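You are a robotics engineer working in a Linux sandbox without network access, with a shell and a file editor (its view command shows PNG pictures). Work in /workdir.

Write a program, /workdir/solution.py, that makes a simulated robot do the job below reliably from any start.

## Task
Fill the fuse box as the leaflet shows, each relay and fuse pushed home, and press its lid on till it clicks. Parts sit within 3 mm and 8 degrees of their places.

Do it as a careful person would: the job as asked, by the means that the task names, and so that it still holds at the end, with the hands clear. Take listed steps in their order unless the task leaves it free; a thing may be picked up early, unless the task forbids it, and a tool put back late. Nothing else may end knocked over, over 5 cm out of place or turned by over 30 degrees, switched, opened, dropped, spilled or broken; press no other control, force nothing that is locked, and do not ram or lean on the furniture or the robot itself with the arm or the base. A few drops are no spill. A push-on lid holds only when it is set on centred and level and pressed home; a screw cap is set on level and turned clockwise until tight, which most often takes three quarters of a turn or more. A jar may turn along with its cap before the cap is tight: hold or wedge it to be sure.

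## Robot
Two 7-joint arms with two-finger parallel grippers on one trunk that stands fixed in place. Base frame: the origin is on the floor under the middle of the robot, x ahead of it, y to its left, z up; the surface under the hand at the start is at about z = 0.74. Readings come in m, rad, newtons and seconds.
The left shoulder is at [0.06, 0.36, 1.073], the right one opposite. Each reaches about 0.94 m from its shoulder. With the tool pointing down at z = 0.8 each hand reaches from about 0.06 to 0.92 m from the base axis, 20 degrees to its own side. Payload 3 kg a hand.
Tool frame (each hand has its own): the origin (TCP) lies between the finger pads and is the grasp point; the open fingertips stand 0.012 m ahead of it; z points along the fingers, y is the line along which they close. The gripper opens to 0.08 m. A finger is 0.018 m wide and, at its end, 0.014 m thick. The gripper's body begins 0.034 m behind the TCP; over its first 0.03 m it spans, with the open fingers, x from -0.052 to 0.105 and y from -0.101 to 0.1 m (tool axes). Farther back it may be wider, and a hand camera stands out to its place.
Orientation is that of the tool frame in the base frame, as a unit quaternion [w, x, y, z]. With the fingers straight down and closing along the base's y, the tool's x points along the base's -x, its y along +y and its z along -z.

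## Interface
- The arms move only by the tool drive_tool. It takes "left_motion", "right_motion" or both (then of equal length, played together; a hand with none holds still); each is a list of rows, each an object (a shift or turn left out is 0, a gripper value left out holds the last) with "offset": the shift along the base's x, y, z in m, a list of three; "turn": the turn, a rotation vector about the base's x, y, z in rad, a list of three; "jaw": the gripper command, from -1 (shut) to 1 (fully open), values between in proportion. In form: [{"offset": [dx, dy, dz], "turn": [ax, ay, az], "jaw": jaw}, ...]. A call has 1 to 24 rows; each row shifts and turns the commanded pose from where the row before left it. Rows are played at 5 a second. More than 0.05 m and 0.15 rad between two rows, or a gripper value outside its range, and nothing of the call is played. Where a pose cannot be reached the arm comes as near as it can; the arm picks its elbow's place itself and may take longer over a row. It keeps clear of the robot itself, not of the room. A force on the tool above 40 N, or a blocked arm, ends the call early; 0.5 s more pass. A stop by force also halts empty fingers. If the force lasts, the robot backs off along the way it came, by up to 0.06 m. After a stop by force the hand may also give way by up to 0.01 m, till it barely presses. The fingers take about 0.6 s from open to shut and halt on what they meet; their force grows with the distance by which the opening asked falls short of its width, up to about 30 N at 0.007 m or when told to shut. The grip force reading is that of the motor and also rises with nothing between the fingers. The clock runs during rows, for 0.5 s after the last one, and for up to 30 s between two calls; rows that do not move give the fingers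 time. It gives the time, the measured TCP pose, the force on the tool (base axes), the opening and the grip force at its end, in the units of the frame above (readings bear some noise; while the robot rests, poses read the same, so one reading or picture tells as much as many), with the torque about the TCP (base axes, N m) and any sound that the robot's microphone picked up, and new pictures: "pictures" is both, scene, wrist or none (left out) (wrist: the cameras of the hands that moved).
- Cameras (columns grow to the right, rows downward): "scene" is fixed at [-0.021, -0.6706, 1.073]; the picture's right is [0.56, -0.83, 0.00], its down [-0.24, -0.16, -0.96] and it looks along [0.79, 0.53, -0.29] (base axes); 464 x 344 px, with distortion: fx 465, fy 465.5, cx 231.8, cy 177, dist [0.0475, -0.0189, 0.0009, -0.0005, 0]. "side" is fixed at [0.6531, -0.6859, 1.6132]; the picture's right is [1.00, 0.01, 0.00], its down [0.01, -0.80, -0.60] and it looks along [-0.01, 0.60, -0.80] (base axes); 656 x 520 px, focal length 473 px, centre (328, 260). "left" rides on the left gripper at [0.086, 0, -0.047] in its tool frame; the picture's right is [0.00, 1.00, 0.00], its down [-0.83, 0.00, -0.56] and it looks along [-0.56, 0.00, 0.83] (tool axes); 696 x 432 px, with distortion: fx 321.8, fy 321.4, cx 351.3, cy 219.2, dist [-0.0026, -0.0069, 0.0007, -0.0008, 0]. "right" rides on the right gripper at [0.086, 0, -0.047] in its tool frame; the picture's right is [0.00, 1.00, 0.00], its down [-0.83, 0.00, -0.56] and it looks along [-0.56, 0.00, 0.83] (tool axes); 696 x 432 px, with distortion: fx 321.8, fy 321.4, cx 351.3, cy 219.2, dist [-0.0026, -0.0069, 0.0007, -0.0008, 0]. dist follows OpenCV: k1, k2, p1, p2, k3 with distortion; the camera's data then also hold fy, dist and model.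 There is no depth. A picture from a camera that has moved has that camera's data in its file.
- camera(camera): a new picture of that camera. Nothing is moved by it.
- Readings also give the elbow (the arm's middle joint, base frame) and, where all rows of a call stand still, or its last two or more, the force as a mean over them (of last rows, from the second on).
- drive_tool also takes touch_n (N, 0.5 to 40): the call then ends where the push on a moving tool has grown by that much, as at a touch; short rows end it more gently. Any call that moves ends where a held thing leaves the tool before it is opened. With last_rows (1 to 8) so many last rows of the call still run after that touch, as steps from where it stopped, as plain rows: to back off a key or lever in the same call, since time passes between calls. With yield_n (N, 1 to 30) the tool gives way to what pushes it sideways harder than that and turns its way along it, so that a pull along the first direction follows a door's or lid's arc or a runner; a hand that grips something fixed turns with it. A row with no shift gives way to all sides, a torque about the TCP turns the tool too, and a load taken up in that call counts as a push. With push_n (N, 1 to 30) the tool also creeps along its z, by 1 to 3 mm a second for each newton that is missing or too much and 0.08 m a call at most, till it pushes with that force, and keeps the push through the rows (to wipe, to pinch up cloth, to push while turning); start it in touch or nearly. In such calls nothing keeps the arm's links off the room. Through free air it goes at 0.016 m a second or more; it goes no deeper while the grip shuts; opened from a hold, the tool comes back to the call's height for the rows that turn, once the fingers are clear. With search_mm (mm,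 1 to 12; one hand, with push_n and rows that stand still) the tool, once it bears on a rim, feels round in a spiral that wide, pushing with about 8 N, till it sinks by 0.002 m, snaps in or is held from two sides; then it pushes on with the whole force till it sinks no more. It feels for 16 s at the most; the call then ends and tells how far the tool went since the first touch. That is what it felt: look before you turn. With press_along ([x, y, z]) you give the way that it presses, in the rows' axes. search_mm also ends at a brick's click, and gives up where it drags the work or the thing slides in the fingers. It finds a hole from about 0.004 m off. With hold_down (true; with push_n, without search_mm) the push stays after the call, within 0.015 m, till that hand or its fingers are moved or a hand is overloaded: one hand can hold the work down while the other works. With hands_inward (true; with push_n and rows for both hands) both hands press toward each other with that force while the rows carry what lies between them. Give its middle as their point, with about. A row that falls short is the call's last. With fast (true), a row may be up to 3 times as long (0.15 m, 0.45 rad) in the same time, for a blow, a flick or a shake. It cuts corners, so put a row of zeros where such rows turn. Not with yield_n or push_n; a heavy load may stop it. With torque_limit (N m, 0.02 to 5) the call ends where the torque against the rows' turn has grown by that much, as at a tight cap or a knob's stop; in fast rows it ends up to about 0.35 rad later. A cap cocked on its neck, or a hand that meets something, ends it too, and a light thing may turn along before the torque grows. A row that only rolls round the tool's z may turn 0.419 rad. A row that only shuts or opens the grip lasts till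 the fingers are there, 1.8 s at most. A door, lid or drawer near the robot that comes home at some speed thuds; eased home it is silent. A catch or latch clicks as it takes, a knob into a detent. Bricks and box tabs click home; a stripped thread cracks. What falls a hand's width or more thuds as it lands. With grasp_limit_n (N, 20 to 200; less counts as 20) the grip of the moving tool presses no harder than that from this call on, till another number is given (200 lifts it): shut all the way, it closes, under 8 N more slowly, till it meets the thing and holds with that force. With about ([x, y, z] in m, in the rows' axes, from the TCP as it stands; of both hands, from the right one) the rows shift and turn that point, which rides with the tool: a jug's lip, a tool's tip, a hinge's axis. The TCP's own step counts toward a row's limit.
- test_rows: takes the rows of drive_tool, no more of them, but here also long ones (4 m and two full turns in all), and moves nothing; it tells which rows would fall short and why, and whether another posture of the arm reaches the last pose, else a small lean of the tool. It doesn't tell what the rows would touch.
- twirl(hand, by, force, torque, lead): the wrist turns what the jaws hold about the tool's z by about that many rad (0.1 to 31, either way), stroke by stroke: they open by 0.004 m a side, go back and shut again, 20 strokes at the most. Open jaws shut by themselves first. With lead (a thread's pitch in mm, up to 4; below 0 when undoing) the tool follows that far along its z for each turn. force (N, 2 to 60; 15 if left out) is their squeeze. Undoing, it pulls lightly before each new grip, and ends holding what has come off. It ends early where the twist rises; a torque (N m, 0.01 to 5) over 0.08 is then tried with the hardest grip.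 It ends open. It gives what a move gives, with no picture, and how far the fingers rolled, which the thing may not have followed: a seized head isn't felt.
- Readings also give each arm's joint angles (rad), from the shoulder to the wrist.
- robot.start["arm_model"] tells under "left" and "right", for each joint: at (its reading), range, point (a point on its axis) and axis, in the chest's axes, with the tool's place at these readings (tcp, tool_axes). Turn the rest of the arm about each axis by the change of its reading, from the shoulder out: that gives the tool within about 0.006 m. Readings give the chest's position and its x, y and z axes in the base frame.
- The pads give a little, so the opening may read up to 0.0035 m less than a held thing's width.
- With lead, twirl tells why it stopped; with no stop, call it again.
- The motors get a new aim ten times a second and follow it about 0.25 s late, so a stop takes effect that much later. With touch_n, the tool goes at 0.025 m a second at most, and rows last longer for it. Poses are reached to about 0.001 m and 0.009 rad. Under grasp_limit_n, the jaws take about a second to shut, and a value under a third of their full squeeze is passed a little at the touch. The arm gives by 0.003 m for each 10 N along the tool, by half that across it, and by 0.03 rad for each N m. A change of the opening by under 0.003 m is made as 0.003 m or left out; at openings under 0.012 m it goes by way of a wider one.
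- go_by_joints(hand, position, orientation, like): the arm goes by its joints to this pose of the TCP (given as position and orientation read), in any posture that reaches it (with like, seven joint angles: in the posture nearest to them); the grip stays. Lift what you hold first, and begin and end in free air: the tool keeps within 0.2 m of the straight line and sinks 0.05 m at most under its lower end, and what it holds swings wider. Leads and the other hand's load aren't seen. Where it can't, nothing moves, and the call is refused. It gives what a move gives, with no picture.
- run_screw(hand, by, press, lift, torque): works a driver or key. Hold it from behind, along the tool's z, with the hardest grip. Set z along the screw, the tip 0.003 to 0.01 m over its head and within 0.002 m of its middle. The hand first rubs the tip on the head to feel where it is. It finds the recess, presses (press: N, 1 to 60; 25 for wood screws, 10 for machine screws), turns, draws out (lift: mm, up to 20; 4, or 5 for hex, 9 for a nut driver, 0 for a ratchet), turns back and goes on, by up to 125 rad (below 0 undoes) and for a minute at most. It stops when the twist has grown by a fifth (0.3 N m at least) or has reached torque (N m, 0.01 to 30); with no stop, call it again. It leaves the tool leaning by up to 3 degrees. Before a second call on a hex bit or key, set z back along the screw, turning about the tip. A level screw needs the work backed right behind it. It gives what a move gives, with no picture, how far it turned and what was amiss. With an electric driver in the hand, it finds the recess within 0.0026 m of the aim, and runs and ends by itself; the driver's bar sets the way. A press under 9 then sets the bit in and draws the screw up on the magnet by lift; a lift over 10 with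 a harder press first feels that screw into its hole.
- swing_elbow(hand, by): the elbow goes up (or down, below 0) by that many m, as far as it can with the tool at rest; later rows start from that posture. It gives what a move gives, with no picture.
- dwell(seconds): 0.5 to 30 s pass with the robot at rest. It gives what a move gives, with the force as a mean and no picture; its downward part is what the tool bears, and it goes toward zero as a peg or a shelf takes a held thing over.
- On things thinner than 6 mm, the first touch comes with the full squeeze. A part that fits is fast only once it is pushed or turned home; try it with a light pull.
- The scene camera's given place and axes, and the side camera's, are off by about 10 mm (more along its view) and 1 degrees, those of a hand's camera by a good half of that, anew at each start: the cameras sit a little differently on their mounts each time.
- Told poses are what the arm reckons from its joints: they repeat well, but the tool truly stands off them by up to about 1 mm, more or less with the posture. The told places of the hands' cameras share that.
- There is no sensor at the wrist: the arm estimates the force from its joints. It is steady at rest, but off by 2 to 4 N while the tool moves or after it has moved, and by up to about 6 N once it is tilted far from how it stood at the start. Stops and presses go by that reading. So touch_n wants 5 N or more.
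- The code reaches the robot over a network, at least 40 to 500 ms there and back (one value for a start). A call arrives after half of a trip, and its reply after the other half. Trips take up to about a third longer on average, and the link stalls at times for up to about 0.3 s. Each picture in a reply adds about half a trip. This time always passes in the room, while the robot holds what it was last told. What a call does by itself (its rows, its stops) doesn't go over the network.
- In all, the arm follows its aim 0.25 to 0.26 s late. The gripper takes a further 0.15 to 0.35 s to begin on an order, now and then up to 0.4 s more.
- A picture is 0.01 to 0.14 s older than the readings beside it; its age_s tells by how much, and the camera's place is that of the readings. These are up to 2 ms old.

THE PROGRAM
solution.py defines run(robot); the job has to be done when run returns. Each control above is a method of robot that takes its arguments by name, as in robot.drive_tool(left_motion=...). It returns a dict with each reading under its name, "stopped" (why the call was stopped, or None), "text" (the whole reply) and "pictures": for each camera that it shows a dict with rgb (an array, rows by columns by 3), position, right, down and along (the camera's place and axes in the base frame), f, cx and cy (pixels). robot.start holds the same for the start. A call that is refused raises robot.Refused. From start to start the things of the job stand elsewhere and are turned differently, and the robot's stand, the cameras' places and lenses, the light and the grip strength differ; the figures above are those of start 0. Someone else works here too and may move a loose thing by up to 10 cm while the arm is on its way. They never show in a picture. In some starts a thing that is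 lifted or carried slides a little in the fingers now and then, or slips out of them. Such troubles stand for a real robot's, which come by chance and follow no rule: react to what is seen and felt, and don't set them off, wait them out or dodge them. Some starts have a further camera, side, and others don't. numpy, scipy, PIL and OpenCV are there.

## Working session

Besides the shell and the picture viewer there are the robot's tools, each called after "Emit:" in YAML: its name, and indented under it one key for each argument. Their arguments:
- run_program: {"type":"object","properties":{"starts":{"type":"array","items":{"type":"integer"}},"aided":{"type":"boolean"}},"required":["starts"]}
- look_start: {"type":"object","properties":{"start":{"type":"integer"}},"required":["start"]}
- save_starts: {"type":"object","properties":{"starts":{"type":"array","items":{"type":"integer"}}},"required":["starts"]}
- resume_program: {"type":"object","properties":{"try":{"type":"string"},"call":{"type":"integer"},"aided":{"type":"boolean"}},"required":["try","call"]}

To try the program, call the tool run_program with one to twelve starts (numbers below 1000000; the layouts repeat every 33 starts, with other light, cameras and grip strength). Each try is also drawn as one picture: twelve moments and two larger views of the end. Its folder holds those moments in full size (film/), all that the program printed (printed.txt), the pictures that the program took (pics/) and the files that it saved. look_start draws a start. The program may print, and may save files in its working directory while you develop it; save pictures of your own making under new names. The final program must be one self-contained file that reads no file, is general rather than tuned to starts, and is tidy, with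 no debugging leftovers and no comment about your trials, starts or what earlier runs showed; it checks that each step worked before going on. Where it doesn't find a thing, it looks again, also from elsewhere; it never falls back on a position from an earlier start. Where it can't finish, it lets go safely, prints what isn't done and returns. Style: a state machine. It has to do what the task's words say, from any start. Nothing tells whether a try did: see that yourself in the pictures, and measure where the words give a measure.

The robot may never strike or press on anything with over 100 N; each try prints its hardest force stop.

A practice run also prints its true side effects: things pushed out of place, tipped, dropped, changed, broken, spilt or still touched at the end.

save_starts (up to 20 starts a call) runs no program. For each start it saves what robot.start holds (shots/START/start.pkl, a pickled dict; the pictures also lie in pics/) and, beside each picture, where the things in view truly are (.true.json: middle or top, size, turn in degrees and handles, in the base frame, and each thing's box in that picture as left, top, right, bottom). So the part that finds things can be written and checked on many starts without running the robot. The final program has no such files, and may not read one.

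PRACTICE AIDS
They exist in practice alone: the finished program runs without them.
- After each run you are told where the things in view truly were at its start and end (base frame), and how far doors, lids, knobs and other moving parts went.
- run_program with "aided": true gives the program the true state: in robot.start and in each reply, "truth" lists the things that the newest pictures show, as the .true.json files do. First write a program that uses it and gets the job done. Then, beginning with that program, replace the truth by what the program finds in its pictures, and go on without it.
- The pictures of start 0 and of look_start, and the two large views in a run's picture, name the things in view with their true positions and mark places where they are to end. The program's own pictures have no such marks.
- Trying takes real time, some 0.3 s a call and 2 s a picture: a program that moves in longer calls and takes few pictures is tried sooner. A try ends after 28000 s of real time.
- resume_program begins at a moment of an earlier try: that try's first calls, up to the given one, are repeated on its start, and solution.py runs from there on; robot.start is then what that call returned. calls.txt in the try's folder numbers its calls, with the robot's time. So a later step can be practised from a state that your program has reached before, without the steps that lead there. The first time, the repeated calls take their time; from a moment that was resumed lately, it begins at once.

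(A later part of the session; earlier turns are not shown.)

Emit:
run_program:
  starts: [100,101,102,103,104,105,106,107,108,109,110,111]

```text
start 100: the program ran to its end; ended at 1953 s after 1077 calls; force stops 0; side effects: none; picture: runs/023_start100/film.png
truly, at the start (base frame, m): square relay middle [0.815, 0.24, 0.754], turned 169.0 degrees; square relay middle [0.753, 0.21, 0.754], turned -60.0 degrees; square relay middle [0.597, 0.249, 0.758], turned -90.0 degrees; square relay middle [0.787, 0.421, 0.754], turned 101.0 degrees; narrow relay middle [0.432, 0.164, 0.748], turned 133.0 degrees; narrow relay middle [0.705, 0.455, 0.75], turned 66.0 degrees; narrow relay middle [0.814, 0.317, 0.748], turned -157.0 degrees; cartridge fuse middle [0.784, 0.036, 0.746], turned -14.0 degrees; cartridge fuse middle [0.514, 0.056, 0.746], turned 115.0 degrees; cartridge fuse middle [0.772, 0.1, 0.746], turned -119.0 degrees; cartridge fuse middle [0.609, -0.053, 0.747], turned -112.0 degrees; cartridge fuse middle [0.497, 0.125, 0.746], turned -119.0 degrees; maxi fuse middle [0.749, -0.148, 0.744], turned 42.0 degrees; maxi fuse middle [0.609, -0.254, 0.746], turned -90.0 degrees; maxi fuse middle [0.42, 0.0, 0.744], turned -23.0 degrees; maxi fuse middle [0.661, -0.048, 0.749], turned 80.0 degrees
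truly, at the end (base frame, m): square relay middle [0.68, 0.181, 0.798], turned 90.0 degrees; square relay middle [0.68, 0.019, 0.798], turned -180.0 degrees; square relay middle [0.679, 0.073, 0.798], turned 180.0 degrees; square relay middle [0.679, 0.127, 0.798], turned -180.0 degrees; narrow relay middle [0.635, 0.195, 0.798], turned -180.0 degrees; narrow relay middle [0.635, 0.166, 0.798], turned 0.0 degrees; narrow relay middle [0.635, 0.137, 0.798], turned 180.0 degrees; cartridge fuse middle [0.635, 0.104, 0.795], turned 180.0 degrees; cartridge fuse middle [0.636, 0.004, 0.796], turned -180.0 degrees; cartridge fuse middle [0.636, 0.054, 0.795], turned 0.0 degrees; cartridge fuse middle [0.636, 0.029, 0.796], turned 180.0 degrees; cartridge fuse middle [0.635, 0.079, 0.796], turned -180.0 degrees; maxi fuse middle [0.591, 0.19, 0.794], turned -180.0 degrees; maxi fuse middle [0.591, 0.154, 0.794], turned -180.0 degrees; maxi fuse middle [0.591, 0.118, 0.794], turned -180.0 degrees; maxi fuse middle [0.591, 0.082, 0.794], turned 0.0 degrees
All parts are pushed home and the lid is on.
seated 18 snaps 19 clock 1953.2 real 1838 DRAG car True [-61.0 -32.0] [-62.0 -33.0] 21; INT HAND_OVER 94 slip; INT INSERT 460 slip; INT INSERT 563 the arm was blocke; DRAG None True [-90.0 -43.0] [-90.0 -44.0] 22; DRAG None True [-37.0 -34.0] [-37.0 -32.0] 21; LID True [-0.300 -0.300 -2.5]

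start 101: the program ran to its end; ended at 1537 s after 873 calls; force stops 0; side effects: none; picture: runs/023_start101/film.png
truly, at the start (base frame, m): square relay middle [0.445, 0.206, 0.754], turned 0.0 degrees; square relay middle [0.808, -0.125, 0.754], turned -129.0 degrees; square relay middle [0.806, 0.185, 0.754], turned 91.0 degrees; square relay middle [0.476, -0.021, 0.754], turned 21.0 degrees; narrow relay middle [0.608, 0.105, 0.753], turned -23.0 degrees; narrow relay middle [0.444, 0.109, 0.748], turned -21.0 degrees; narrow relay middle [0.618, 0.371, 0.748], turned -114.0 degrees; cartridge fuse middle [0.433, -0.13, 0.746], turned 70.0 degrees; cartridge fuse middle [0.465, -0.3, 0.746], turned 180.0 degrees; cartridge fuse middle [0.38, -0.287, 0.746], turned 180.0 degrees; cartridge fuse middle [0.758, -0.065, 0.746], turned 67.0 degrees; cartridge fuse middle [0.532, -0.105, 0.75], turned 180.0 degrees; maxi fuse middle [0.482, -0.251, 0.744], turned -178.0 degrees; maxi fuse middle [0.637, -0.427, 0.744], turned 44.0 degrees; maxi fuse middle [0.566, -0.402, 0.746], turned -166.0 degrees; maxi fuse middle [0.66, -0.196, 0.749], turned -91.0 degrees
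truly, at the end (base frame, m): square relay middle [0.68, 0.03, 0.798], turned 180.0 degrees; square relay middle [0.679, -0.132, 0.798], turned 180.0 degrees; square relay middle [0.679, -0.078, 0.798], turned 179.0 degrees; square relay middle [0.68, -0.024, 0.798], turned 180.0 degrees; narrow relay middle [0.636, 0.045, 0.798], turned 0.0 degrees; narrow relay middle [0.636, 0.016, 0.798], turned 0.0 degrees; narrow relay middle [0.635, -0.014, 0.798], turned 180.0 degrees; cartridge fuse middle [0.635, -0.047, 0.796], turned -180.0 degrees; cartridge fuse middle [0.635, -0.071, 0.796], turned 180.0 degrees; cartridge fuse middle [0.635, -0.097, 0.796], turned -180.0 degrees; cartridge fuse middle [0.635, -0.122, 0.795], turned 180.0 degrees; cartridge fuse middle [0.635, -0.146, 0.796], turned 180.0 degrees; maxi fuse middle [0.591, 0.039, 0.794], turned 180.0 degrees; maxi fuse middle [0.591, 0.004, 0.794], turned 180.0 degrees; maxi fuse middle [0.591, -0.105, 0.794], turned 180.0 degrees; maxi fuse middle [0.591, -0.069, 0.794], turned 180.0 degrees
All parts are pushed home and the lid is on.
seated 18 snaps 19 clock 1537.3 real 1517 INT PUT_DOWN 119 slip; FOUND 127 False [('black', 'squ', 0.55, [645, 183, 771], [1.0, -0.0, -0.0])]; SLID 244; SLID 619; INT TAKE_LID 804 slip; INT SET_LID 811 the hand is empty; DRAG None False [-109.0 -73.0] [0.0 0.0] 22; LID True [0.400 -0.300 -0.600]

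start 102: the program ran to its end; ended at 1708 s after 846 calls; force stops 0; side effects: none; picture: runs/023_start102/film.png
truly, at the start (base frame, m): square relay middle [0.744, 0.076, 0.754], turned 32.0 degrees; square relay middle [0.747, 0.188, 0.754], turned -90.0 degrees; square relay middle [0.512, 0.287, 0.755], turned -127.0 degrees; square relay middle [0.45, -0.013, 0.754], turned -178.0 degrees; narrow relay middle [0.637, 0.101, 0.752], turned -90.0 degrees; narrow relay middle [0.418, 0.352, 0.748], turned 92.0 degrees; narrow relay middle [0.688, 0.292, 0.748], turned -84.0 degrees; cartridge fuse middle [0.445, -0.233, 0.746], turned 20.0 degrees; cartridge fuse middle [0.491, -0.356, 0.746], turned -98.0 degrees; cartridge fuse middle [0.62, -0.435, 0.746], turned -91.0 degrees; cartridge fuse middle [0.765, -0.093, 0.746], turned 56.0 degrees; cartridge fuse middle [0.455, 0.053, 0.746], turned 164.0 degrees; maxi fuse middle [0.749, -0.15, 0.744], turned -58.0 degrees; maxi fuse middle [0.393, -0.147, 0.744], turned 176.0 degrees; maxi fuse middle [0.731, -0.212, 0.744], turned -113.0 degrees; maxi fuse middle [0.388, -0.092, 0.744], turned 162.0 degrees
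truly, at the end (base frame, m): square relay middle [0.628, 0.03, 0.798], turned 180.0 degrees; square relay middle [0.628, -0.132, 0.798], turned -180.0 degrees; square relay middle [0.628, -0.078, 0.798], turned -180.0 degrees; square relay middle [0.628, -0.024, 0.798], turned 180.0 degrees; narrow relay middle [0.585, -0.014, 0.798], turned 0.0 degrees; narrow relay middle [0.584, 0.016, 0.798], turned 0.0 degrees; narrow relay middle [0.584, 0.044, 0.798], turned 0.0 degrees; cartridge fuse middle [0.584, -0.047, 0.796], turned -180.0 degrees; cartridge fuse middle [0.584, -0.147, 0.796], turned -180.0 degrees; cartridge fuse middle [0.584, -0.097, 0.795], turned -180.0 degrees; cartridge fuse middle [0.584, -0.122, 0.796], turned -180.0 degrees; cartridge fuse middle [0.584, -0.072, 0.796], turned -180.0 degrees; maxi fuse middle [0.54, 0.039, 0.794], turned 180.0 degrees; maxi fuse middle [0.54, 0.003, 0.794], turned 180.0 degrees; maxi fuse middle [0.54, -0.105, 0.794], turned 180.0 degrees; maxi fuse middle [0.54, -0.069, 0.794], turned 180.0 degrees
All parts are pushed home and the lid is on.
seated 18 snaps 19 clock 1708.2 real 1595 EMPTY 135; LID True [-1.400 -0.600 -1.000]

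start 103: the program ran to its end; ended at 1511 s after 864 calls; force stops 0; side effects: none; picture: runs/023_start103/film.png
truly, at the start (base frame, m): square relay middle [0.771, 0.251, 0.754], turned 25.0 degrees; square relay middle [0.788, -0.02, 0.754], turned -17.0 degrees; square relay middle [0.475, 0.297, 0.754], turned -91.0 degrees; square relay middle [0.447, 0.056, 0.754], turned 35.0 degrees; narrow relay middle [0.486, -0.024, 0.748], turned 167.0 degrees; narrow relay middle [0.781, 0.046, 0.748], turned 118.0 degrees; narrow relay middle [0.716, 0.116, 0.748], turned 87.0 degrees; cartridge fuse middle [0.616, -0.463, 0.746], turned 59.0 degrees; cartridge fuse middle [0.415, -0.247, 0.746], turned 131.0 degrees; cartridge fuse middle [0.627, -0.201, 0.752], turned -1.0 degrees; cartridge fuse middle [0.742, -0.401, 0.746], turned -112.0 degrees; cartridge fuse middle [0.48, -0.42, 0.746], turned -42.0 degrees; maxi fuse middle [0.493, -0.191, 0.744], turned 159.0 degrees; maxi fuse middle [0.789, -0.14, 0.744], turned 2.0 degrees; maxi fuse middle [0.442, -0.108, 0.744], turned 29.0 degrees; maxi fuse middle [0.45, -0.334, 0.744], turned 143.0 degrees
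truly, at the end (base frame, m): square relay middle [0.679, -0.077, 0.798], turned 179.0 degrees; square relay middle [0.679, -0.131, 0.798], turned 179.0 degrees; square relay middle [0.679, 0.031, 0.798], turned 180.0 degrees; square relay middle [0.679, -0.024, 0.798], turned 180.0 degrees; narrow relay middle [0.635, 0.045, 0.798], turned -180.0 degrees; narrow relay middle [0.635, 0.016, 0.798], turned 0.0 degrees; narrow relay middle [0.635, -0.013, 0.798], turned 0.0 degrees; cartridge fuse middle [0.635, -0.121, 0.795], turned 179.0 degrees; cartridge fuse middle [0.635, -0.071, 0.795], turned -180.0 degrees; cartridge fuse middle [0.635, -0.096, 0.795], turned 0.0 degrees; cartridge fuse middle [0.635, -0.046, 0.796], turned 180.0 degrees; cartridge fuse middle [0.635, -0.147, 0.796], turned -180.0 degrees; maxi fuse middle [0.591, 0.04, 0.794], turned 180.0 degrees; maxi fuse middle [0.591, 0.004, 0.794], turned 180.0 degrees; maxi fuse middle [0.591, -0.032, 0.794], turned 180.0 degrees; maxi fuse middle [0.591, -0.068, 0.794], turned 180.0 degrees
All parts are pushed home and the lid is on.
seated 18 snaps 19 clock 1511.0 real 1497 DRAG max True [5.0 19.0] [5.0 19.0] 20; DRAG max True [14.0 14.0] [13.0 13.0] 20; DRAG car True [-174.0 -47.0] [-173.0 -48.0] 23; LID True [0.300 0.400 -1.300]

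start 104: the program ran to its end; ended at 1921 s after 997 calls; force stops 0; side effects: none; picture: runs/023_start104/film.png
truly, at the start (base frame, m): square relay middle [0.461, 0.307, 0.754], turned -42.0 degrees; square relay middle [0.753, -0.002, 0.754], turned -175.0 degrees; square relay middle [0.722, 0.128, 0.754], turned 14.0 degrees; square relay middle [0.454, -0.04, 0.754], turned 17.0 degrees; narrow relay middle [0.752, 0.185, 0.748], turned -157.0 degrees; narrow relay middle [0.41, 0.06, 0.748], turned -117.0 degrees; narrow relay middle [0.481, 0.03, 0.752], turned 3.0 degrees; cartridge fuse middle [0.441, -0.096, 0.746], turned 37.0 degrees; cartridge fuse middle [0.598, -0.199, 0.746], turned -171.0 degrees; cartridge fuse middle [0.743, -0.066, 0.746], turned -17.0 degrees; cartridge fuse middle [0.557, -0.198, 0.747], turned -99.0 degrees; cartridge fuse middle [0.485, -0.438, 0.746], turned 26.0 degrees; maxi fuse middle [0.655, -0.458, 0.744], turned -92.0 degrees; maxi fuse middle [0.456, -0.371, 0.744], turned 99.0 degrees; maxi fuse middle [0.465, -0.21, 0.744], turned -130.0 degrees; maxi fuse middle [0.411, -0.182, 0.744], turned 0.0 degrees
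truly, at the end (base frame, m): square relay middle [0.63, -0.077, 0.798], turned -180.0 degrees; square relay middle [0.629, -0.131, 0.798], turned -180.0 degrees; square relay middle [0.63, 0.031, 0.798], turned -180.0 degrees; square relay middle [0.629, -0.023, 0.798], turned -180.0 degrees; narrow relay middle [0.586, 0.045, 0.798], turned -179.0 degrees; narrow relay middle [0.585, 0.016, 0.798], turned 180.0 degrees; narrow relay middle [0.585, -0.013, 0.798], turned 0.0 degrees; cartridge fuse middle [0.585, -0.121, 0.796], turned -180.0 degrees; cartridge fuse middle [0.585, -0.146, 0.796], turned -180.0 degrees; cartridge fuse middle [0.585, -0.096, 0.796], turned -180.0 degrees; cartridge fuse middle [0.585, -0.046, 0.796], turned -180.0 degrees; cartridge fuse middle [0.585, -0.071, 0.796], turned 180.0 degrees; maxi fuse middle [0.541, 0.04, 0.794], turned 180.0 degrees; maxi fuse middle [0.541, 0.004, 0.794], turned 180.0 degrees; maxi fuse middle [0.541, -0.104, 0.795], turned 180.0 degrees; maxi fuse middle [0.541, -0.068, 0.794], turned 180.0 degrees
All parts are pushed home and the lid is on.
seated 18 snaps 19 clock 1920.5 real 1840 DRAG car True [95.0 -0.0] [96.0 0.0] 20; DRAG car True [-56.0 -32.0] [-56.0 -32.0] 20; INT HAND_OVER 317 slip; INT INSERT 737 slip; LID True [-0.300 -1.000 -2.1]

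start 105: the program ran to its end; ended at 1697 s after 930 calls; force stops 0; side effects: none; picture: runs/023_start105/film.png
truly, at the start (base frame, m): square relay middle [0.346, 0.258, 0.754], turned 40.0 degrees; square relay middle [0.722, 0.007, 0.754], turned -136.0 degrees; square relay middle [0.499, 0.414, 0.754], turned 75.0 degrees; square relay middle [0.476, 0.237, 0.754], turned 59.0 degrees; narrow relay middle [0.721, 0.111, 0.748], turned -101.0 degrees; narrow relay middle [0.681, 0.38, 0.748], turned 49.0 degrees; narrow relay middle [0.734, 0.252, 0.748], turned 27.0 degrees; cartridge fuse middle [0.638, -0.15, 0.746], turned 171.0 degrees; cartridge fuse middle [0.46, -0.143, 0.746], turned -78.0 degrees; cartridge fuse middle [0.58, -0.368, 0.747], turned -66.0 degrees; cartridge fuse middle [0.716, -0.147, 0.746], turned 179.0 degrees; cartridge fuse middle [0.51, -0.264, 0.746], turned -88.0 degrees; maxi fuse middle [0.445, 0.017, 0.744], turned -125.0 degrees; maxi fuse middle [0.368, -0.189, 0.744], turned 44.0 degrees; maxi fuse middle [0.73, -0.036, 0.744], turned -108.0 degrees; maxi fuse middle [0.736, 0.064, 0.744], turned 176.0 degrees
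truly, at the end (base frame, m): square relay middle [0.629, -0.027, 0.798], turned -180.0 degrees; square relay middle [0.629, -0.081, 0.798], turned -180.0 degrees; square relay middle [0.629, 0.081, 0.798], turned -180.0 degrees; square relay middle [0.629, 0.027, 0.798], turned -180.0 degrees; narrow relay middle [0.585, 0.095, 0.798], turned 0.0 degrees; narrow relay middle [0.585, 0.066, 0.798], turned 0.0 degrees; narrow relay middle [0.585, 0.037, 0.798], turned 0.0 degrees; cartridge fuse middle [0.585, -0.071, 0.796], turned -179.0 degrees; cartridge fuse middle [0.585, -0.021, 0.796], turned -180.0 degrees; cartridge fuse middle [0.585, -0.046, 0.796], turned 0.0 degrees; cartridge fuse middle [0.585, 0.004, 0.795], turned 180.0 degrees; cartridge fuse middle [0.585, -0.096, 0.795], turned 180.0 degrees; maxi fuse middle [0.541, 0.09, 0.794], turned -180.0 degrees; maxi fuse middle [0.541, 0.054, 0.794], turned -180.0 degrees; maxi fuse middle [0.541, 0.018, 0.794], turned -180.0 degrees; maxi fuse middle [0.541, -0.018, 0.794], turned -180.0 degrees
All parts are pushed home and the lid is on.
seated 18 snaps 19 clock 1697.4 real 1694 DRAG max True [0.0 -20.0] [1.000 -19.0] 22; DRAG squ True [20.0 0.0] [21.0 0.0] 20; LID True [0.400 0.800 -0.100]

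start 106: the program ran to its end; ended at 1948 s after 926 calls; force stops 1, the hardest at 40 N; side effects: none; picture: runs/023_start106/film.png
truly, at the start (base frame, m): square relay middle [0.714, 0.296, 0.754], turned 91.0 degrees; square relay middle [0.747, 0.136, 0.754], turned 57.0 degrees; square relay middle [0.468, 0.365, 0.754], turned 15.0 degrees; square relay middle [0.715, 0.207, 0.754], turned 114.0 degrees; narrow relay middle [0.711, 0.446, 0.748], turned -116.0 degrees; narrow relay middle [0.741, 0.004, 0.748], turned -118.0 degrees; narrow relay middle [0.472, 0.164, 0.748], turned -91.0 degrees; cartridge fuse middle [0.745, -0.047, 0.746], turned -126.0 degrees; cartridge fuse middle [0.487, -0.252, 0.746], turned -86.0 degrees; cartridge fuse middle [0.698, -0.01, 0.747], turned -11.0 degrees; cartridge fuse middle [0.513, -0.103, 0.746], turned -159.0 degrees; cartridge fuse middle [0.554, -0.321, 0.747], turned -68.0 degrees; maxi fuse middle [0.659, -0.383, 0.744], turned 34.0 degrees; maxi fuse middle [0.637, -0.103, 0.749], turned -113.0 degrees; maxi fuse middle [0.415, -0.129, 0.744], turned 24.0 degrees; maxi fuse middle [0.425, 0.056, 0.744], turned -36.0 degrees
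truly, at the end (base frame, m): square relay middle [0.629, 0.023, 0.798], turned -180.0 degrees; square relay middle [0.628, -0.031, 0.798], turned -180.0 degrees; square relay middle [0.628, 0.131, 0.798], turned 180.0 degrees; square relay middle [0.628, 0.077, 0.798], turned -180.0 degrees; narrow relay middle [0.584, 0.087, 0.798], turned -180.0 degrees; narrow relay middle [0.584, 0.115, 0.798], turned -180.0 degrees; narrow relay middle [0.584, 0.145, 0.798], turned 1.0 degrees; cartridge fuse middle [0.584, -0.021, 0.796], turned -180.0 degrees; cartridge fuse middle [0.584, 0.028, 0.796], turned -180.0 degrees; cartridge fuse middle [0.584, 0.004, 0.796], turned 0.0 degrees; cartridge fuse middle [0.584, 0.054, 0.796], turned -180.0 degrees; cartridge fuse middle [0.584, -0.046, 0.796], turned 0.0 degrees; maxi fuse middle [0.54, 0.14, 0.794], turned 180.0 degrees; maxi fuse middle [0.54, 0.104, 0.794], turned 180.0 degrees; maxi fuse middle [0.54, 0.068, 0.794], turned 180.0 degrees; maxi fuse middle [0.54, 0.032, 0.794], turned 180.0 degrees
All parts are pushed home and the lid is on.
seated 18 snaps 19 clock 1948.3 real 1780 INT HAND_OVER 544 slip; LID True [-0.100 -0.400 -1.200]

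start 107: the program ran to its end; ended at 1755 s after 987 calls; force stops 0; side effects: none; picture: runs/023_start107/film.png
truly, at the start (base frame, m): square relay middle [0.796, 0.249, 0.754], turned 171.0 degrees; square relay middle [0.792, 0.145, 0.754], turned 139.0 degrees; square relay middle [0.468, 0.18, 0.754], turned 70.0 degrees; square relay middle [0.585, 0.54, 0.754], turned -53.0 degrees; narrow relay middle [0.719, 0.49, 0.748], turned 128.0 degrees; narrow relay middle [0.583, 0.252, 0.752], turned -126.0 degrees; narrow relay middle [0.444, 0.242, 0.748], turned 43.0 degrees; cartridge fuse middle [0.624, -0.337, 0.746], turned -142.0 degrees; cartridge fuse middle [0.723, -0.265, 0.746], turned -18.0 degrees; cartridge fuse middle [0.682, -0.055, 0.747], turned -90.0 degrees; cartridge fuse middle [0.54, -0.105, 0.746], turned 9.0 degrees; cartridge fuse middle [0.735, -0.069, 0.746], turned 37.0 degrees; maxi fuse middle [0.501, -0.019, 0.744], turned 161.0 degrees; maxi fuse middle [0.478, -0.137, 0.744], turned -53.0 degrees; maxi fuse middle [0.627, -0.059, 0.748], turned 90.0 degrees; maxi fuse middle [0.785, 0.005, 0.744], turned 21.0 degrees
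truly, at the end (base frame, m): square relay middle [0.679, 0.181, 0.798], turned -180.0 degrees; square relay middle [0.679, 0.127, 0.798], turned 180.0 degrees; square relay middle [0.679, 0.073, 0.798], turned -180.0 degrees; square relay middle [0.679, 0.019, 0.798], turned -180.0 degrees; narrow relay middle [0.635, 0.137, 0.798], turned 0.0 degrees; narrow relay middle [0.635, 0.166, 0.798], turned 0.0 degrees; narrow relay middle [0.635, 0.195, 0.798], turned -180.0 degrees; cartridge fuse middle [0.635, 0.029, 0.795], turned 180.0 degrees; cartridge fuse middle [0.635, 0.079, 0.796], turned 180.0 degrees; cartridge fuse middle [0.635, 0.054, 0.795], turned 0.0 degrees; cartridge fuse middle [0.635, 0.104, 0.796], turned -180.0 degrees; cartridge fuse middle [0.635, 0.004, 0.796], turned -179.0 degrees; maxi fuse middle [0.591, 0.19, 0.794], turned -180.0 degrees; maxi fuse middle [0.591, 0.154, 0.794], turned -180.0 degrees; maxi fuse middle [0.591, 0.046, 0.794], turned -180.0 degrees; maxi fuse middle [0.591, 0.082, 0.794], turned -180.0 degrees
All parts are pushed home and the lid is on.
seated 18 snaps 19 clock 1755.2 real 1724 DRAG car True [20.0 0.0] [20.0 0.0] 20; UNSEEN 62; ROOM orange maxi fuse; DRAG None True [-1.000 -70.0] [0.0 -69.0] 25; DRAG max True [-46.0 46.0] [-44.0 45.0] 25; DRAG nar True [-35.0 20.0] [-35.0 20.0] 21; LID True [0.300 -0.400 -1.400]

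start 108: the program ran to its end; ended at 1727 s after 897 calls; force stops 0; side effects: none; picture: runs/023_start108/film.png
truly, at the start (base frame, m): square relay middle [0.535, 0.147, 0.754], turned 104.0 degrees; square relay middle [0.792, 0.185, 0.754], turned 99.0 degrees; square relay middle [0.596, 0.373, 0.754], turned 68.0 degrees; square relay middle [0.715, 0.357, 0.754], turned -146.0 degrees; narrow relay middle [0.784, 0.101, 0.748], turned 65.0 degrees; narrow relay middle [0.561, 0.245, 0.748], turned 38.0 degrees; narrow relay middle [0.465, 0.149, 0.748], turned 114.0 degrees; cartridge fuse middle [0.555, -0.405, 0.746], turned -96.0 degrees; cartridge fuse middle [0.489, 0.031, 0.746], turned -33.0 degrees; cartridge fuse middle [0.513, -0.36, 0.746], turned -5.0 degrees; cartridge fuse middle [0.764, -0.391, 0.746], turned -102.0 degrees; cartridge fuse middle [0.758, -0.281, 0.746], turned 67.0 degrees; maxi fuse middle [0.63, -0.2, 0.749], turned -107.0 degrees; maxi fuse middle [0.812, -0.062, 0.744], turned -122.0 degrees; maxi fuse middle [0.771, -0.476, 0.744], turned 72.0 degrees; maxi fuse middle [0.537, -0.277, 0.744], turned -31.0 degrees
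truly, at the end (base frame, m): square relay middle [0.679, 0.03, 0.798], turned 180.0 degrees; square relay middle [0.679, -0.024, 0.798], turned 180.0 degrees; square relay middle [0.679, -0.078, 0.798], turned 180.0 degrees; square relay middle [0.679, -0.132, 0.798], turned 180.0 degrees; narrow relay middle [0.635, 0.044, 0.798], turned 0.0 degrees; narrow relay middle [0.635, 0.015, 0.798], turned 0.0 degrees; narrow relay middle [0.635, -0.014, 0.798], turned 0.0 degrees; cartridge fuse middle [0.635, -0.047, 0.796], turned 180.0 degrees; cartridge fuse middle [0.635, -0.072, 0.795], turned -180.0 degrees; cartridge fuse middle [0.635, -0.096, 0.796], turned 180.0 degrees; cartridge fuse middle [0.635, -0.122, 0.795], turned 180.0 degrees; cartridge fuse middle [0.635, -0.147, 0.796], turned 180.0 degrees; maxi fuse middle [0.591, 0.039, 0.794], turned 180.0 degrees; maxi fuse middle [0.591, 0.003, 0.794], turned 180.0 degrees; maxi fuse middle [0.591, -0.105, 0.795], turned 180.0 degrees; maxi fuse middle [0.591, -0.069, 0.794], turned 180.0 degrees
All parts are pushed home and the lid is on.
seated 18 snaps 19 clock 1726.9 real 1672 DRAG max True [-10.0 17.0] [-9.0 16.0] 20; DRAG nar True [-10.0 17.0] [-9.0 16.0] 20; UNSEEN 108; PRESS True 1.6; DRAG None True [-127.0 -26.0] [-124.0 -26.0] 21; LID True [-0.200 0.200 0.200]

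start 109: the program ran to its end; ended at 1719 s after 885 calls; force stops 0; side effects: none; picture: runs/023_start109/film.png
truly, at the start (base frame, m): square relay middle [0.659, 0.331, 0.754], turned -114.0 degrees; square relay middle [0.801, 0.058, 0.754], turned -78.0 degrees; square relay middle [0.836, -0.137, 0.754], turned 51.0 degrees; square relay middle [0.496, 0.043, 0.754], turned 94.0 degrees; narrow relay middle [0.516, 0.248, 0.748], turned -48.0 degrees; narrow relay middle [0.653, 0.103, 0.75], turned -104.0 degrees; narrow relay middle [0.818, 0.229, 0.748], turned 62.0 degrees; cartridge fuse middle [0.583, -0.139, 0.746], turned -58.0 degrees; cartridge fuse middle [0.546, 0.0, 0.746], turned -100.0 degrees; cartridge fuse middle [0.597, -0.352, 0.746], turned 122.0 degrees; cartridge fuse middle [0.69, -0.491, 0.746], turned 56.0 degrees; cartridge fuse middle [0.599, -0.406, 0.746], turned 127.0 degrees; maxi fuse middle [0.49, -0.092, 0.744], turned -62.0 degrees; maxi fuse middle [0.664, -0.199, 0.749], turned -90.0 degrees; maxi fuse middle [0.765, -0.415, 0.744], turned -113.0 degrees; maxi fuse middle [0.825, -0.021, 0.744], turned -53.0 degrees
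truly, at the end (base frame, m): square relay middle [0.729, 0.03, 0.798], turned 180.0 degrees; square relay middle [0.73, -0.132, 0.798], turned -180.0 degrees; square relay middle [0.73, -0.078, 0.798], turned -180.0 degrees; square relay middle [0.729, -0.024, 0.798], turned -180.0 degrees; narrow relay middle [0.685, 0.044, 0.798], turned 0.0 degrees; narrow relay middle [0.685, 0.015, 0.798], turned -180.0 degrees; narrow relay middle [0.686, -0.014, 0.798], turned 0.0 degrees; cartridge fuse middle [0.685, -0.122, 0.795], turned 180.0 degrees; cartridge fuse middle [0.686, -0.147, 0.795], turned 180.0 degrees; cartridge fuse middle [0.685, -0.097, 0.796], turned -180.0 degrees; cartridge fuse middle [0.685, -0.047, 0.795], turned -180.0 degrees; cartridge fuse middle [0.685, -0.072, 0.796], turned -180.0 degrees; maxi fuse middle [0.641, 0.039, 0.794], turned -180.0 degrees; maxi fuse middle [0.641, 0.003, 0.794], turned -180.0 degrees; maxi fuse middle [0.641, -0.105, 0.794], turned -180.0 degrees; maxi fuse middle [0.641, -0.069, 0.794], turned -180.0 degrees
All parts are pushed home and the lid is on.
seated 18 snaps 19 clock 1719.4 real 1671 DRAG max True [-25.0 -92.0] [-24.0 -89.0] 26; DRAG max True [0.0 -95.0] [0.0 -93.0] 20; DRAG None True [-60.0 -80.0] [-59.0 -77.0] 24; LID True [-0.400 -1.100 -2.3]

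start 110: the program ran to its end; ended at 2245 s after 1281 calls; force stops 0; side effects: none; picture: runs/023_start110/film.png
truly, at the start (base frame, m): square relay middle [0.359, 0.032, 0.754], turned 171.0 degrees; square relay middle [0.705, 0.056, 0.754], turned 154.0 degrees; square relay middle [0.702, 0.226, 0.754], turned -9.0 degrees; square relay middle [0.71, -0.116, 0.754], turned -107.0 degrees; narrow relay middle [0.49, 0.202, 0.748], turned 164.0 degrees; narrow relay middle [0.724, -0.058, 0.748], turned -101.0 degrees; narrow relay middle [0.414, 0.058, 0.748], turned -172.0 degrees; cartridge fuse middle [0.498, -0.317, 0.746], turned 26.0 degrees; cartridge fuse middle [0.427, -0.145, 0.746], turned 58.0 degrees; cartridge fuse middle [0.463, -0.268, 0.746], turned 52.0 degrees; cartridge fuse middle [0.834, -0.255, 0.746], turned -70.0 degrees; cartridge fuse middle [0.7, -0.242, 0.747], turned -41.0 degrees; maxi fuse middle [0.362, -0.209, 0.744], turned 142.0 degrees; maxi fuse middle [0.497, -0.501, 0.744], turned -116.0 degrees; maxi fuse middle [0.591, -0.256, 0.747], turned 90.0 degrees; maxi fuse middle [0.708, -0.175, 0.744], turned 166.0 degrees
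truly, at the end (base frame, m): square relay middle [0.629, -0.019, 0.798], turned -180.0 degrees; square relay middle [0.629, -0.073, 0.798], turned 180.0 degrees; square relay middle [0.629, -0.127, 0.798], turned 180.0 degrees; square relay middle [0.629, -0.181, 0.798], turned -180.0 degrees; narrow relay middle [0.585, -0.063, 0.798], turned 0.0 degrees; narrow relay middle [0.585, -0.034, 0.798], turned 0.0 degrees; narrow relay middle [0.585, -0.005, 0.798], turned 180.0 degrees; cartridge fuse middle [0.585, -0.171, 0.795], turned 180.0 degrees; cartridge fuse middle [0.585, -0.121, 0.795], turned -180.0 degrees; cartridge fuse middle [0.585, -0.146, 0.795], turned 180.0 degrees; cartridge fuse middle [0.585, -0.096, 0.796], turned 180.0 degrees; cartridge fuse middle [0.585, -0.196, 0.796], turned -180.0 degrees; maxi fuse middle [0.541, -0.01, 0.794], turned -180.0 degrees; maxi fuse middle [0.541, -0.046, 0.794], turned -180.0 degrees; maxi fuse middle [0.541, -0.154, 0.794], turned -180.0 degrees; maxi fuse middle [0.541, -0.118, 0.794], turned -180.0 degrees
Not done: the lid is not on
seated 18 snaps 19 clock 2244.4 real 2251 DRAG car True [-56.0 -33.0] [-56.0 -33.0] 24; REFUSED it found no way there; nothing moved; UNSEEN 543; LID False [-0.100 0.500 7.0]; DRAG None False [59.0 12.0] [0.0 0.0] 23; LIDMOVED 1134; LIDMOVED 1251

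start 111: the program ran to its end; ended at 2053 s after 1145 calls; force stops 5, the hardest at 46 N; side effects: fb cartridge is still touched; picture: runs/023_start111/film.png
truly, at the start (base frame, m): square relay middle [0.735, 0.193, 0.754], turned -23.0 degrees; square relay middle [0.751, -0.195, 0.754], turned -85.0 degrees; square relay middle [0.751, -0.052, 0.754], turned 90.0 degrees; square relay middle [0.758, 0.022, 0.754], turned 62.0 degrees; narrow relay middle [0.434, 0.287, 0.748], turned 123.0 degrees; narrow relay middle [0.699, -0.026, 0.748], turned -52.0 degrees; narrow relay middle [0.602, 0.309, 0.748], turned -8.0 degrees; cartridge fuse middle [0.479, -0.497, 0.746], turned 115.0 degrees; cartridge fuse middle [0.461, -0.136, 0.746], turned 95.0 degrees; cartridge fuse middle [0.607, -0.445, 0.75], turned -110.0 degrees; cartridge fuse middle [0.499, -0.366, 0.746], turned 68.0 degrees; cartridge fuse middle [0.447, -0.41, 0.746], turned 128.0 degrees; maxi fuse middle [0.711, -0.137, 0.744], turned -54.0 degrees; maxi fuse middle [0.659, -0.258, 0.748], turned 13.0 degrees; maxi fuse middle [0.424, -0.363, 0.744], turned 174.0 degrees; maxi fuse middle [0.458, -0.283, 0.744], turned -81.0 degrees
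truly, at the end (base frame, m): square relay middle [0.628, -0.02, 0.798], turned -180.0 degrees; square relay middle [0.628, -0.182, 0.798], turned 0.0 degrees; square relay middle [0.628, -0.128, 0.798], turned -180.0 degrees; square relay middle [0.628, -0.074, 0.798], turned 90.0 degrees; narrow relay middle [0.584, -0.006, 0.798], turned 0.0 degrees; narrow relay middle [0.584, -0.034, 0.798], turned 0.0 degrees; narrow relay middle [0.584, -0.064, 0.798], turned 0.0 degrees; cartridge fuse middle [0.584, -0.097, 0.795], turned 180.0 degrees; cartridge fuse middle [0.584, -0.122, 0.795], turned 0.0 degrees; cartridge fuse middle [0.585, -0.146, 0.86], turned 179.0 degrees; cartridge fuse middle [0.499, -0.366, 0.746], turned 68.0 degrees; cartridge fuse middle [0.577, -0.147, 0.797], turned 176.0 degrees; maxi fuse middle [0.711, -0.137, 0.744], turned -54.0 degrees; maxi fuse middle [0.659, -0.258, 0.748], turned 13.0 degrees; maxi fuse middle [0.424, -0.363, 0.744], turned 174.0 degrees; maxi fuse middle [0.458, -0.283, 0.744], turned -81.0 degrees
seated 9 snaps 9 clock 2052.5 real 2049 DRAG car True [5.0 -21.0] [5.0 -21.0] 21; EMPTY 89; INT HAND_OVER 158 slip; INT PICK 175 slip; INT HAND_OVER 300 slip; INT HAND_OVER 466 slip; PRESS False -7.4; FOUND 563 False [('blue', 'nar', 0.74, [585, -52, 811], [-0.1, -0.6, 0.8])]; PRESS False -4.6; DRAG car True [-56.0 32.0] [-55.0 32.0] 20; INT INSERT 790 the force on the t; INT INSERT 884 short; INT INSERT 932 the force on the t; INT INSERT 979 short; INT INSERT 1027 the force on the t; INT INSERT 1071 the force on the t; INT INSERT 1117 the force on the t; Traceback (most recent call last):
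  File "solution.py", line 2235, in run
    try: job.run()
         ~~~~~~~^^
  File "solution.py", line 1644, in run
    checkpoint(self, state)  #dev
    ~~~~~~~~~~^^^^^^^^^^^^^
  File "solution.py", line 2231, in checkpoint
    if job.given_up or job.tries['recover']>10: raise RuntimeError('dev abort')
                                                ^^^^^^^^^^^^^^^^^^^^^^^^^^^^^^^
RuntimeError: dev abort
```

```bash
cd /workdir && awk '/== FIND_LID/{f=1} f{print}' runs/023_start110/log.txt | sed 's/stopped in row \([0-9]*\) ([a-z]* hand): /STOP\1 /; s/ q \[[^]]*\]//' | cut -c1-130 | head -120
```

```text
== FIND_LID 1627.9 orange maxi fuse (socket at -44, -90 mm)
      #874 l 19 t1632 [369.9 598.6 980.2] F [-1.400 -2.9 2.0] w13.0  
      #875 r 10 t1635 [745.3 -421.7 1008.3] F [0.400 0.100 -0.500] w80.1  
      #877 r 10 t1638 [790.5 -445.7 1006.5] F [0.400 -0.200 1.400] w80.1  
      #879 r 16 t1642 [798.8 -399.8 1003.9] F [0.100 -1.100 -1.6] w80.1  
lid (array([0.856, -0.431, 0.740]), -20.121562038888587)
== TAKE_LID 1642.1 orange maxi fuse (socket at -44, -90 mm)
      #881 r 5 t1644 [857.4 -429.7 859.7] F [-0.900 0.0 -0.100] w80.1  
lid near 0.9118750668679049 [1.8 -0.337 -0.255] -0.3783322400460319
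      #883 r 1 t1646 [857.5 -430.3 845.3] F [0.600 0.700 0.800] w80.1  
      #884 r 2 t1647 [857.5 -430.0 827.0] F [0.100 0.0 1.7] w80.1  
      #885 r 1 t1648 [856.5 -431.0 826.7] F [0.200 -0.100 1.6] w80.1  
      #886 r 9 t1650 [856.8 -431.3 799.9] F [1.000 0.200 2.3] w80.1  
descend [0.299 0.075 0.047] None
      #887 r 1 t1652 [856.8 -431.4 800.2] F [-0.800 0.300 1.5] w69.7  
      #888 r 6 t1654 [857.6 -430.3 889.1] F [0.100 -0.500 -3.5] w69.7  
== SET_LID 1653.8 orange maxi fuse (socket at -44, -90 mm)
      #889 r 18 t1658 [586.4 -98.1 901.9] F [-0.500 -0.300 -0.600] w69.7  
      #891 r 13 t1662 [585.8 -99.0 864.5] F [-0.100 -0.300 -1.200] w69.7  
      #892 r 1 t1662 [586.7 -98.4 861.8] F [-0.500 -1.000 0.100] w69.7  
      #893 r 1 t1663 [585.7 -101.0 860.8] F [0.300 -0.800 0.100] w69.7  
      #894 r 1 t1664 [585.3 -99.6 861.3] F [0.0 -1.8 -0.300] w69.7  
      #895 r 7 t1666 [585.6 -99.8 848.5] F [2.8 -0.600 0.200] w69.7 STOP7 the force on the tool changed by as much as was asked; t
LID False [-0.100 0.500 7.0]
      #896 r 1 t1668 [585.7 -99.8 848.6] F [2.5 0.0 2.4] w79.8  
      #897 r 2 t1669 [585.2 -99.9 908.1] F [-0.300 0.100 0.600] w79.8  
== FIND_LID 1668.6 orange maxi fuse (socket at -44, -90 mm)
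      #898 r 4 t1670 [582.1 -99.9 1008.4] F [0.500 -0.700 -0.500] w79.8  
      #900 r 10 t1673 [578.4 -122.2 1007.8] F [1.5 -1.300 -1.7] w79.8  
      #902 r 16 t1677 [555.1 -71.7 1004.9] F [1.7 -1.9 0.0] w79.8  
lid (array([0.577, -0.080, 0.747]), -5.660646362713083)
== DRAG 1677.4 orange maxi fuse (socket at -44, -90 mm)
      #904 r 19 t1712 [587.3 -83.5 871.9] F [0.800 -1.6 0.700] w0.0  
      #905 r 2 t1713 [587.8 -83.8 856.9] F [-0.400 -2.2 6.4] w0.0  
      #906 r 1 t1714 [588.0 -83.4 856.7] F [-3.6 -5.2 13.2] w0.0  
      #907 r 1 t1715 [588.2 -83.1 856.0] F [-3.2 -6.4 16.8] w0.0  
      #908 r 1 t1716 [588.2 -83.1 855.9] F [-5.3 -8.0 21.7] w0.0  
      #909 r 12 t1717 [588.6 -82.8 855.6] F [0.300 -1.7 2.5] w0.0 STOP2 the force on the tool changed by as much as was asked; the
descend [0.676 -0.056 28.5] STOP2 the force on the tool changed by as much as was asked; the commanded pose now lies on the row's 
DRAG None False [59.0 12.0] [0.0 0.0] 23
      #910 r 2 t1718 [586.8 -82.3 914.8] F [0.600 -1.6 0.0] w0.0  
== FIND_LID 1717.8 orange maxi fuse (socket at -44, -90 mm)
      #911 r 13 t1721 [572.4 -79.2 1007.5] F [0.900 -2.1 0.300] w80.1  
      #913 r 10 t1724 [567.8 -100.6 1006.7] F [2.3 0.0 -1.5] w80.1  
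      #915 r 16 t1728 [546.5 -50.2 1004.9] F [-0.800 -0.500 -0.400] w80.1  
lid None
== FIND_LID 1728.3 orange maxi fuse (socket at -44, -90 mm)
      #917 r 13 t1732 [367.2 -598.5 980.3] F [1.8 0.600 1.400] w80.1  
      #918 l 1 t1734 [370.2 598.5 980.0] F [-2.5 -1.5 2.1] w79.8  
      #919 l 9 t1736 [450.6 228.2 1043.6] F [-0.600 -2.5 2.3] w79.8  
      #921 l 13 t1740 [565.5 199.9 993.0] F [-2.1 -1.6 1.200] w79.8  
      #923 l 6 t1742 [565.3 -59.7 992.5] F [-1.9 -1.200 0.600] w79.8  
      #925 l 13 t1745 [410.6 28.9 977.6] F [1.5 -3.9 0.100] w79.8  
      #927 l 8 t1748 [721.3 199.1 995.0] F [-0.500 -3.5 1.000] w79.8  
      #929 l 7 t1750 [746.0 287.2 995.4] F [-0.900 -0.800 0.500] w79.8  
      #931 l 10 t1753 [506.0 -91.6 987.3] F [-1.100 -1.300 0.200] w79.8  
      #933 l 6 t1755 [355.3 98.9 988.2] F [-0.600 -3.4 0.100] w79.8  
      #935 l 12 t1758 [367.9 600.1 981.5] F [-3.5 -1.6 -0.200] w79.8  
      #936 r 1 t1759 [368.1 -599.0 980.0] F [1.6 -1.6 -0.400] w80.1  
      #937 r 5 t1761 [449.5 -429.9 1043.7] F [1.100 -3.2 -1.300] w80.1  
      #939 r 13 t1764 [563.3 -401.4 991.3] F [2.7 -1.8 0.900] w80.1  
      #941 r 6 t1766 [564.1 -141.3 992.4] F [2.8 -2.9 -0.100] w80.1  
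      #943 r 13 t1770 [408.4 -229.6 977.4] F [1.6 -0.800 -0.400] w80.1  
      #945 r 8 t1772 [719.8 -399.2 993.7] F [0.100 -0.400 1.300] w80.1  
      #947 r 7 t1775 [744.7 -488.8 992.8] F [1.9 -0.800 1.5] w80.1  
      #949 r 10 t1778 [503.8 -108.2 985.6] F [1.9 -1.300 -0.200] w80.1  
      #951 r 6 t1780 [354.1 -298.7 986.0] F [1.000 -1.6 -1.000] w80.1  
lid None
== FIND_LID 1780.0 orange maxi fuse (socket at -44, -90 mm)
      #953 r 7 t1783 [367.7 -598.1 979.6] F [-0.200 -1.200 0.600] w80.1  
      #954 l 1 t1784 [368.4 600.2 981.8] F [-0.700 -2.9 0.700] w79.8  
      #955 l 8 t1786 [421.7 268.8 1057.0] F [0.200 -2.5 0.700] w79.8  
      #957 l 13 t1790 [531.1 272.3 1008.1] F [-2.3 -1.8 0.400] w79.8  
      #959 l 6 t1792 [532.0 12.3 1007.3] F [-0.600 0.300 1.100] w79.8  
      #961 l 13 t1795 [379.3 75.8 993.3] F [0.300 -2.6 1.8] w79.8  
      #963 l 8 t1798 [692.3 239.9 1007.5] F [-1.200 -1.100 2.0] w79.8  
      #965 l 7 t1800 [704.3 340.0 1007.6] F [-0.400 -1.8 0.800] w79.8  
      #967 l 11 t1803 [467.0 -43.6 1000.9] F [-1.200 -2.6 -0.200] w79.8  
      #969 l 6 t1805 [324.1 149.1 1004.9] F [-0.300 -3.4 0.700] w79.8  
      #971 l 11 t1808 [368.3 599.2 983.3] F [-1.000 -1.7 2.9] w79.8  
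      #972 r 1 t1809 [367.6 -598.8 979.0] F [-0.300 -0.700 0.400] w80.1  
      #973 r 4 t1811 [420.8 -467.6 1054.3] F [2.5 -2.9 0.0] w80.1  
      #975 r 13 t1814 [530.6 -470.3 1004.7] F [1.200 -0.700 0.800] w80.1  
      #977 r 6 t1817 [530.6 -211.8 1004.7] F [2.1 -2.3 -0.600] w80.1  
      #979 r 13 t1821 [379.0 -274.3 989.1] F [0.400 -1.100 0.900] w80.1  
      #981 r 8 t1824 [691.6 -437.8 1002.6] F [-0.400 -1.5 -0.300] w80.1  
      #983 r 7 t1826 [704.3 -538.6 1003.1] F [1.6 -0.900 1.200] w80.1  
      #985 r 11 t1829 [467.0 -156.2 995.8] F [1.9 -2.6 1.7] w80.1  
      #987 r 6 t1832 [324.3 -347.5 999.5] F [3.0 -1.5 0.200] w80.1  
lid None
== FIND_LID 1831.5 orange maxi fuse (socket at -44, -90 mm)
      #989 r 6 t1835 [368.9 -597.9 978.1] F [-1.400 -1.000 -1.9] w80.1  
      #990 l 1 t1836 [368.5 599.8 982.9] F [-0.100 -1.200 1.8] w79.8  
      #991 l 10 t1839 [432.3 194.4 1055.1] F [-3.0 -1.400 1.5] w79.8  
      #993 l 13 t1842 [555.3 144.6 1000.9] F [-1.300 -0.600 -0.100] w79.8  
      #995 l 6 t1844 [554.7 -115.6 1000.7] F [-2.4 -2.1 1.000] w79.8  
      #997 l 13 t1848 [394.8 -8.5 986.5] F [0.600 -2.4 0.800] w79.8  
      #999 l 8 t1851 [702.2 163.8 1005.2] F [0.0 -2.3 1.9] w79.8  
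      #1001 l 7 t1854 [737.4 247.1 1005.6] F [-1.400 -1.5 0.500] w79.8  
      #1003 l 10 t1857 [496.1 -130.5 997.5] F [-2.7 -0.200 1.5] w79.8  
      #1005 l 6 t1860 [342.3 58.7 995.0] F [1.300 -2.0 0.300] w79.8  
      #1007 l 13 t1864 [369.0 598.9 981.8] F [0.200 -2.7 2.0] w79.8  
      #1008 r 1 t1865 [367.8 -598.7 977.7] F [0.700 -0.600 0.600] w80.1  
      #1009 r 6 t1867 [432.6 -395.3 1050.7] F [2.3 -1.000 2.2] w80.1  
      #1011 r 13 t1870 [555.0 -344.1 995.2] F [2.3 -1.200 0.200] w80.1  
      #1013 r 6 t1873 [554.7 -83.0 996.1] F [2.9 -0.800 0.100] w80.1  
      #1015 r 13 t1876 [394.6 -191.3 982.1] F [0.800 -1.8 -1.000] w80.1  
      #1017 r 8 t1879 [703.5 -364.3 1000.4] F [0.300 -2.2 1.300] w80.1  
      #1019 r 7 t1881 [738.7 -446.1 1000.5] F [-0.100 1.100 0.400] w80.1  
      #1021 r 10 t1884 [494.9 -68.1 992.2] F [0.800 -1.300 2.0] w80.1  
      #1023 r 6 t1886 [341.9 -258.2 989.7] F [0.700 -1.300 1.7] w80.1  
lid None
== FIND_LID 1885.8 orange maxi fuse (socket at -44, -90 mm)
      #1025 r 8 t1890 [368.9 -597.0 977.3] F [-0.500 -1.8 0.300] w80.1  
      #1026 l 1 t1891 [369.0 598.7 982.1] F [0.100 -3.2 1.000] w79.8  
      #1027 l 9 t1894 [449.9 230.3 1045.9] F [-0.900 -2.7 0.700] w79.8  
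      #1029 l 13 t1898 [564.2 201.4 994.5] F [-2.1 -1.100 1.000] w79.8  
      #1031 l 6 t1900 [563.3 -58.8 993.4] F [-0.800 -3.7 2.1] w79.8  
      #1033 l 13 t1904 [408.8 28.8 979.7] F [0.0 -2.5 0.900] w79.8  
      #1035 l 8 t1907 [720.5 199.7 996.4] F [-0.600 -3.2 1.100] w79.8  
```

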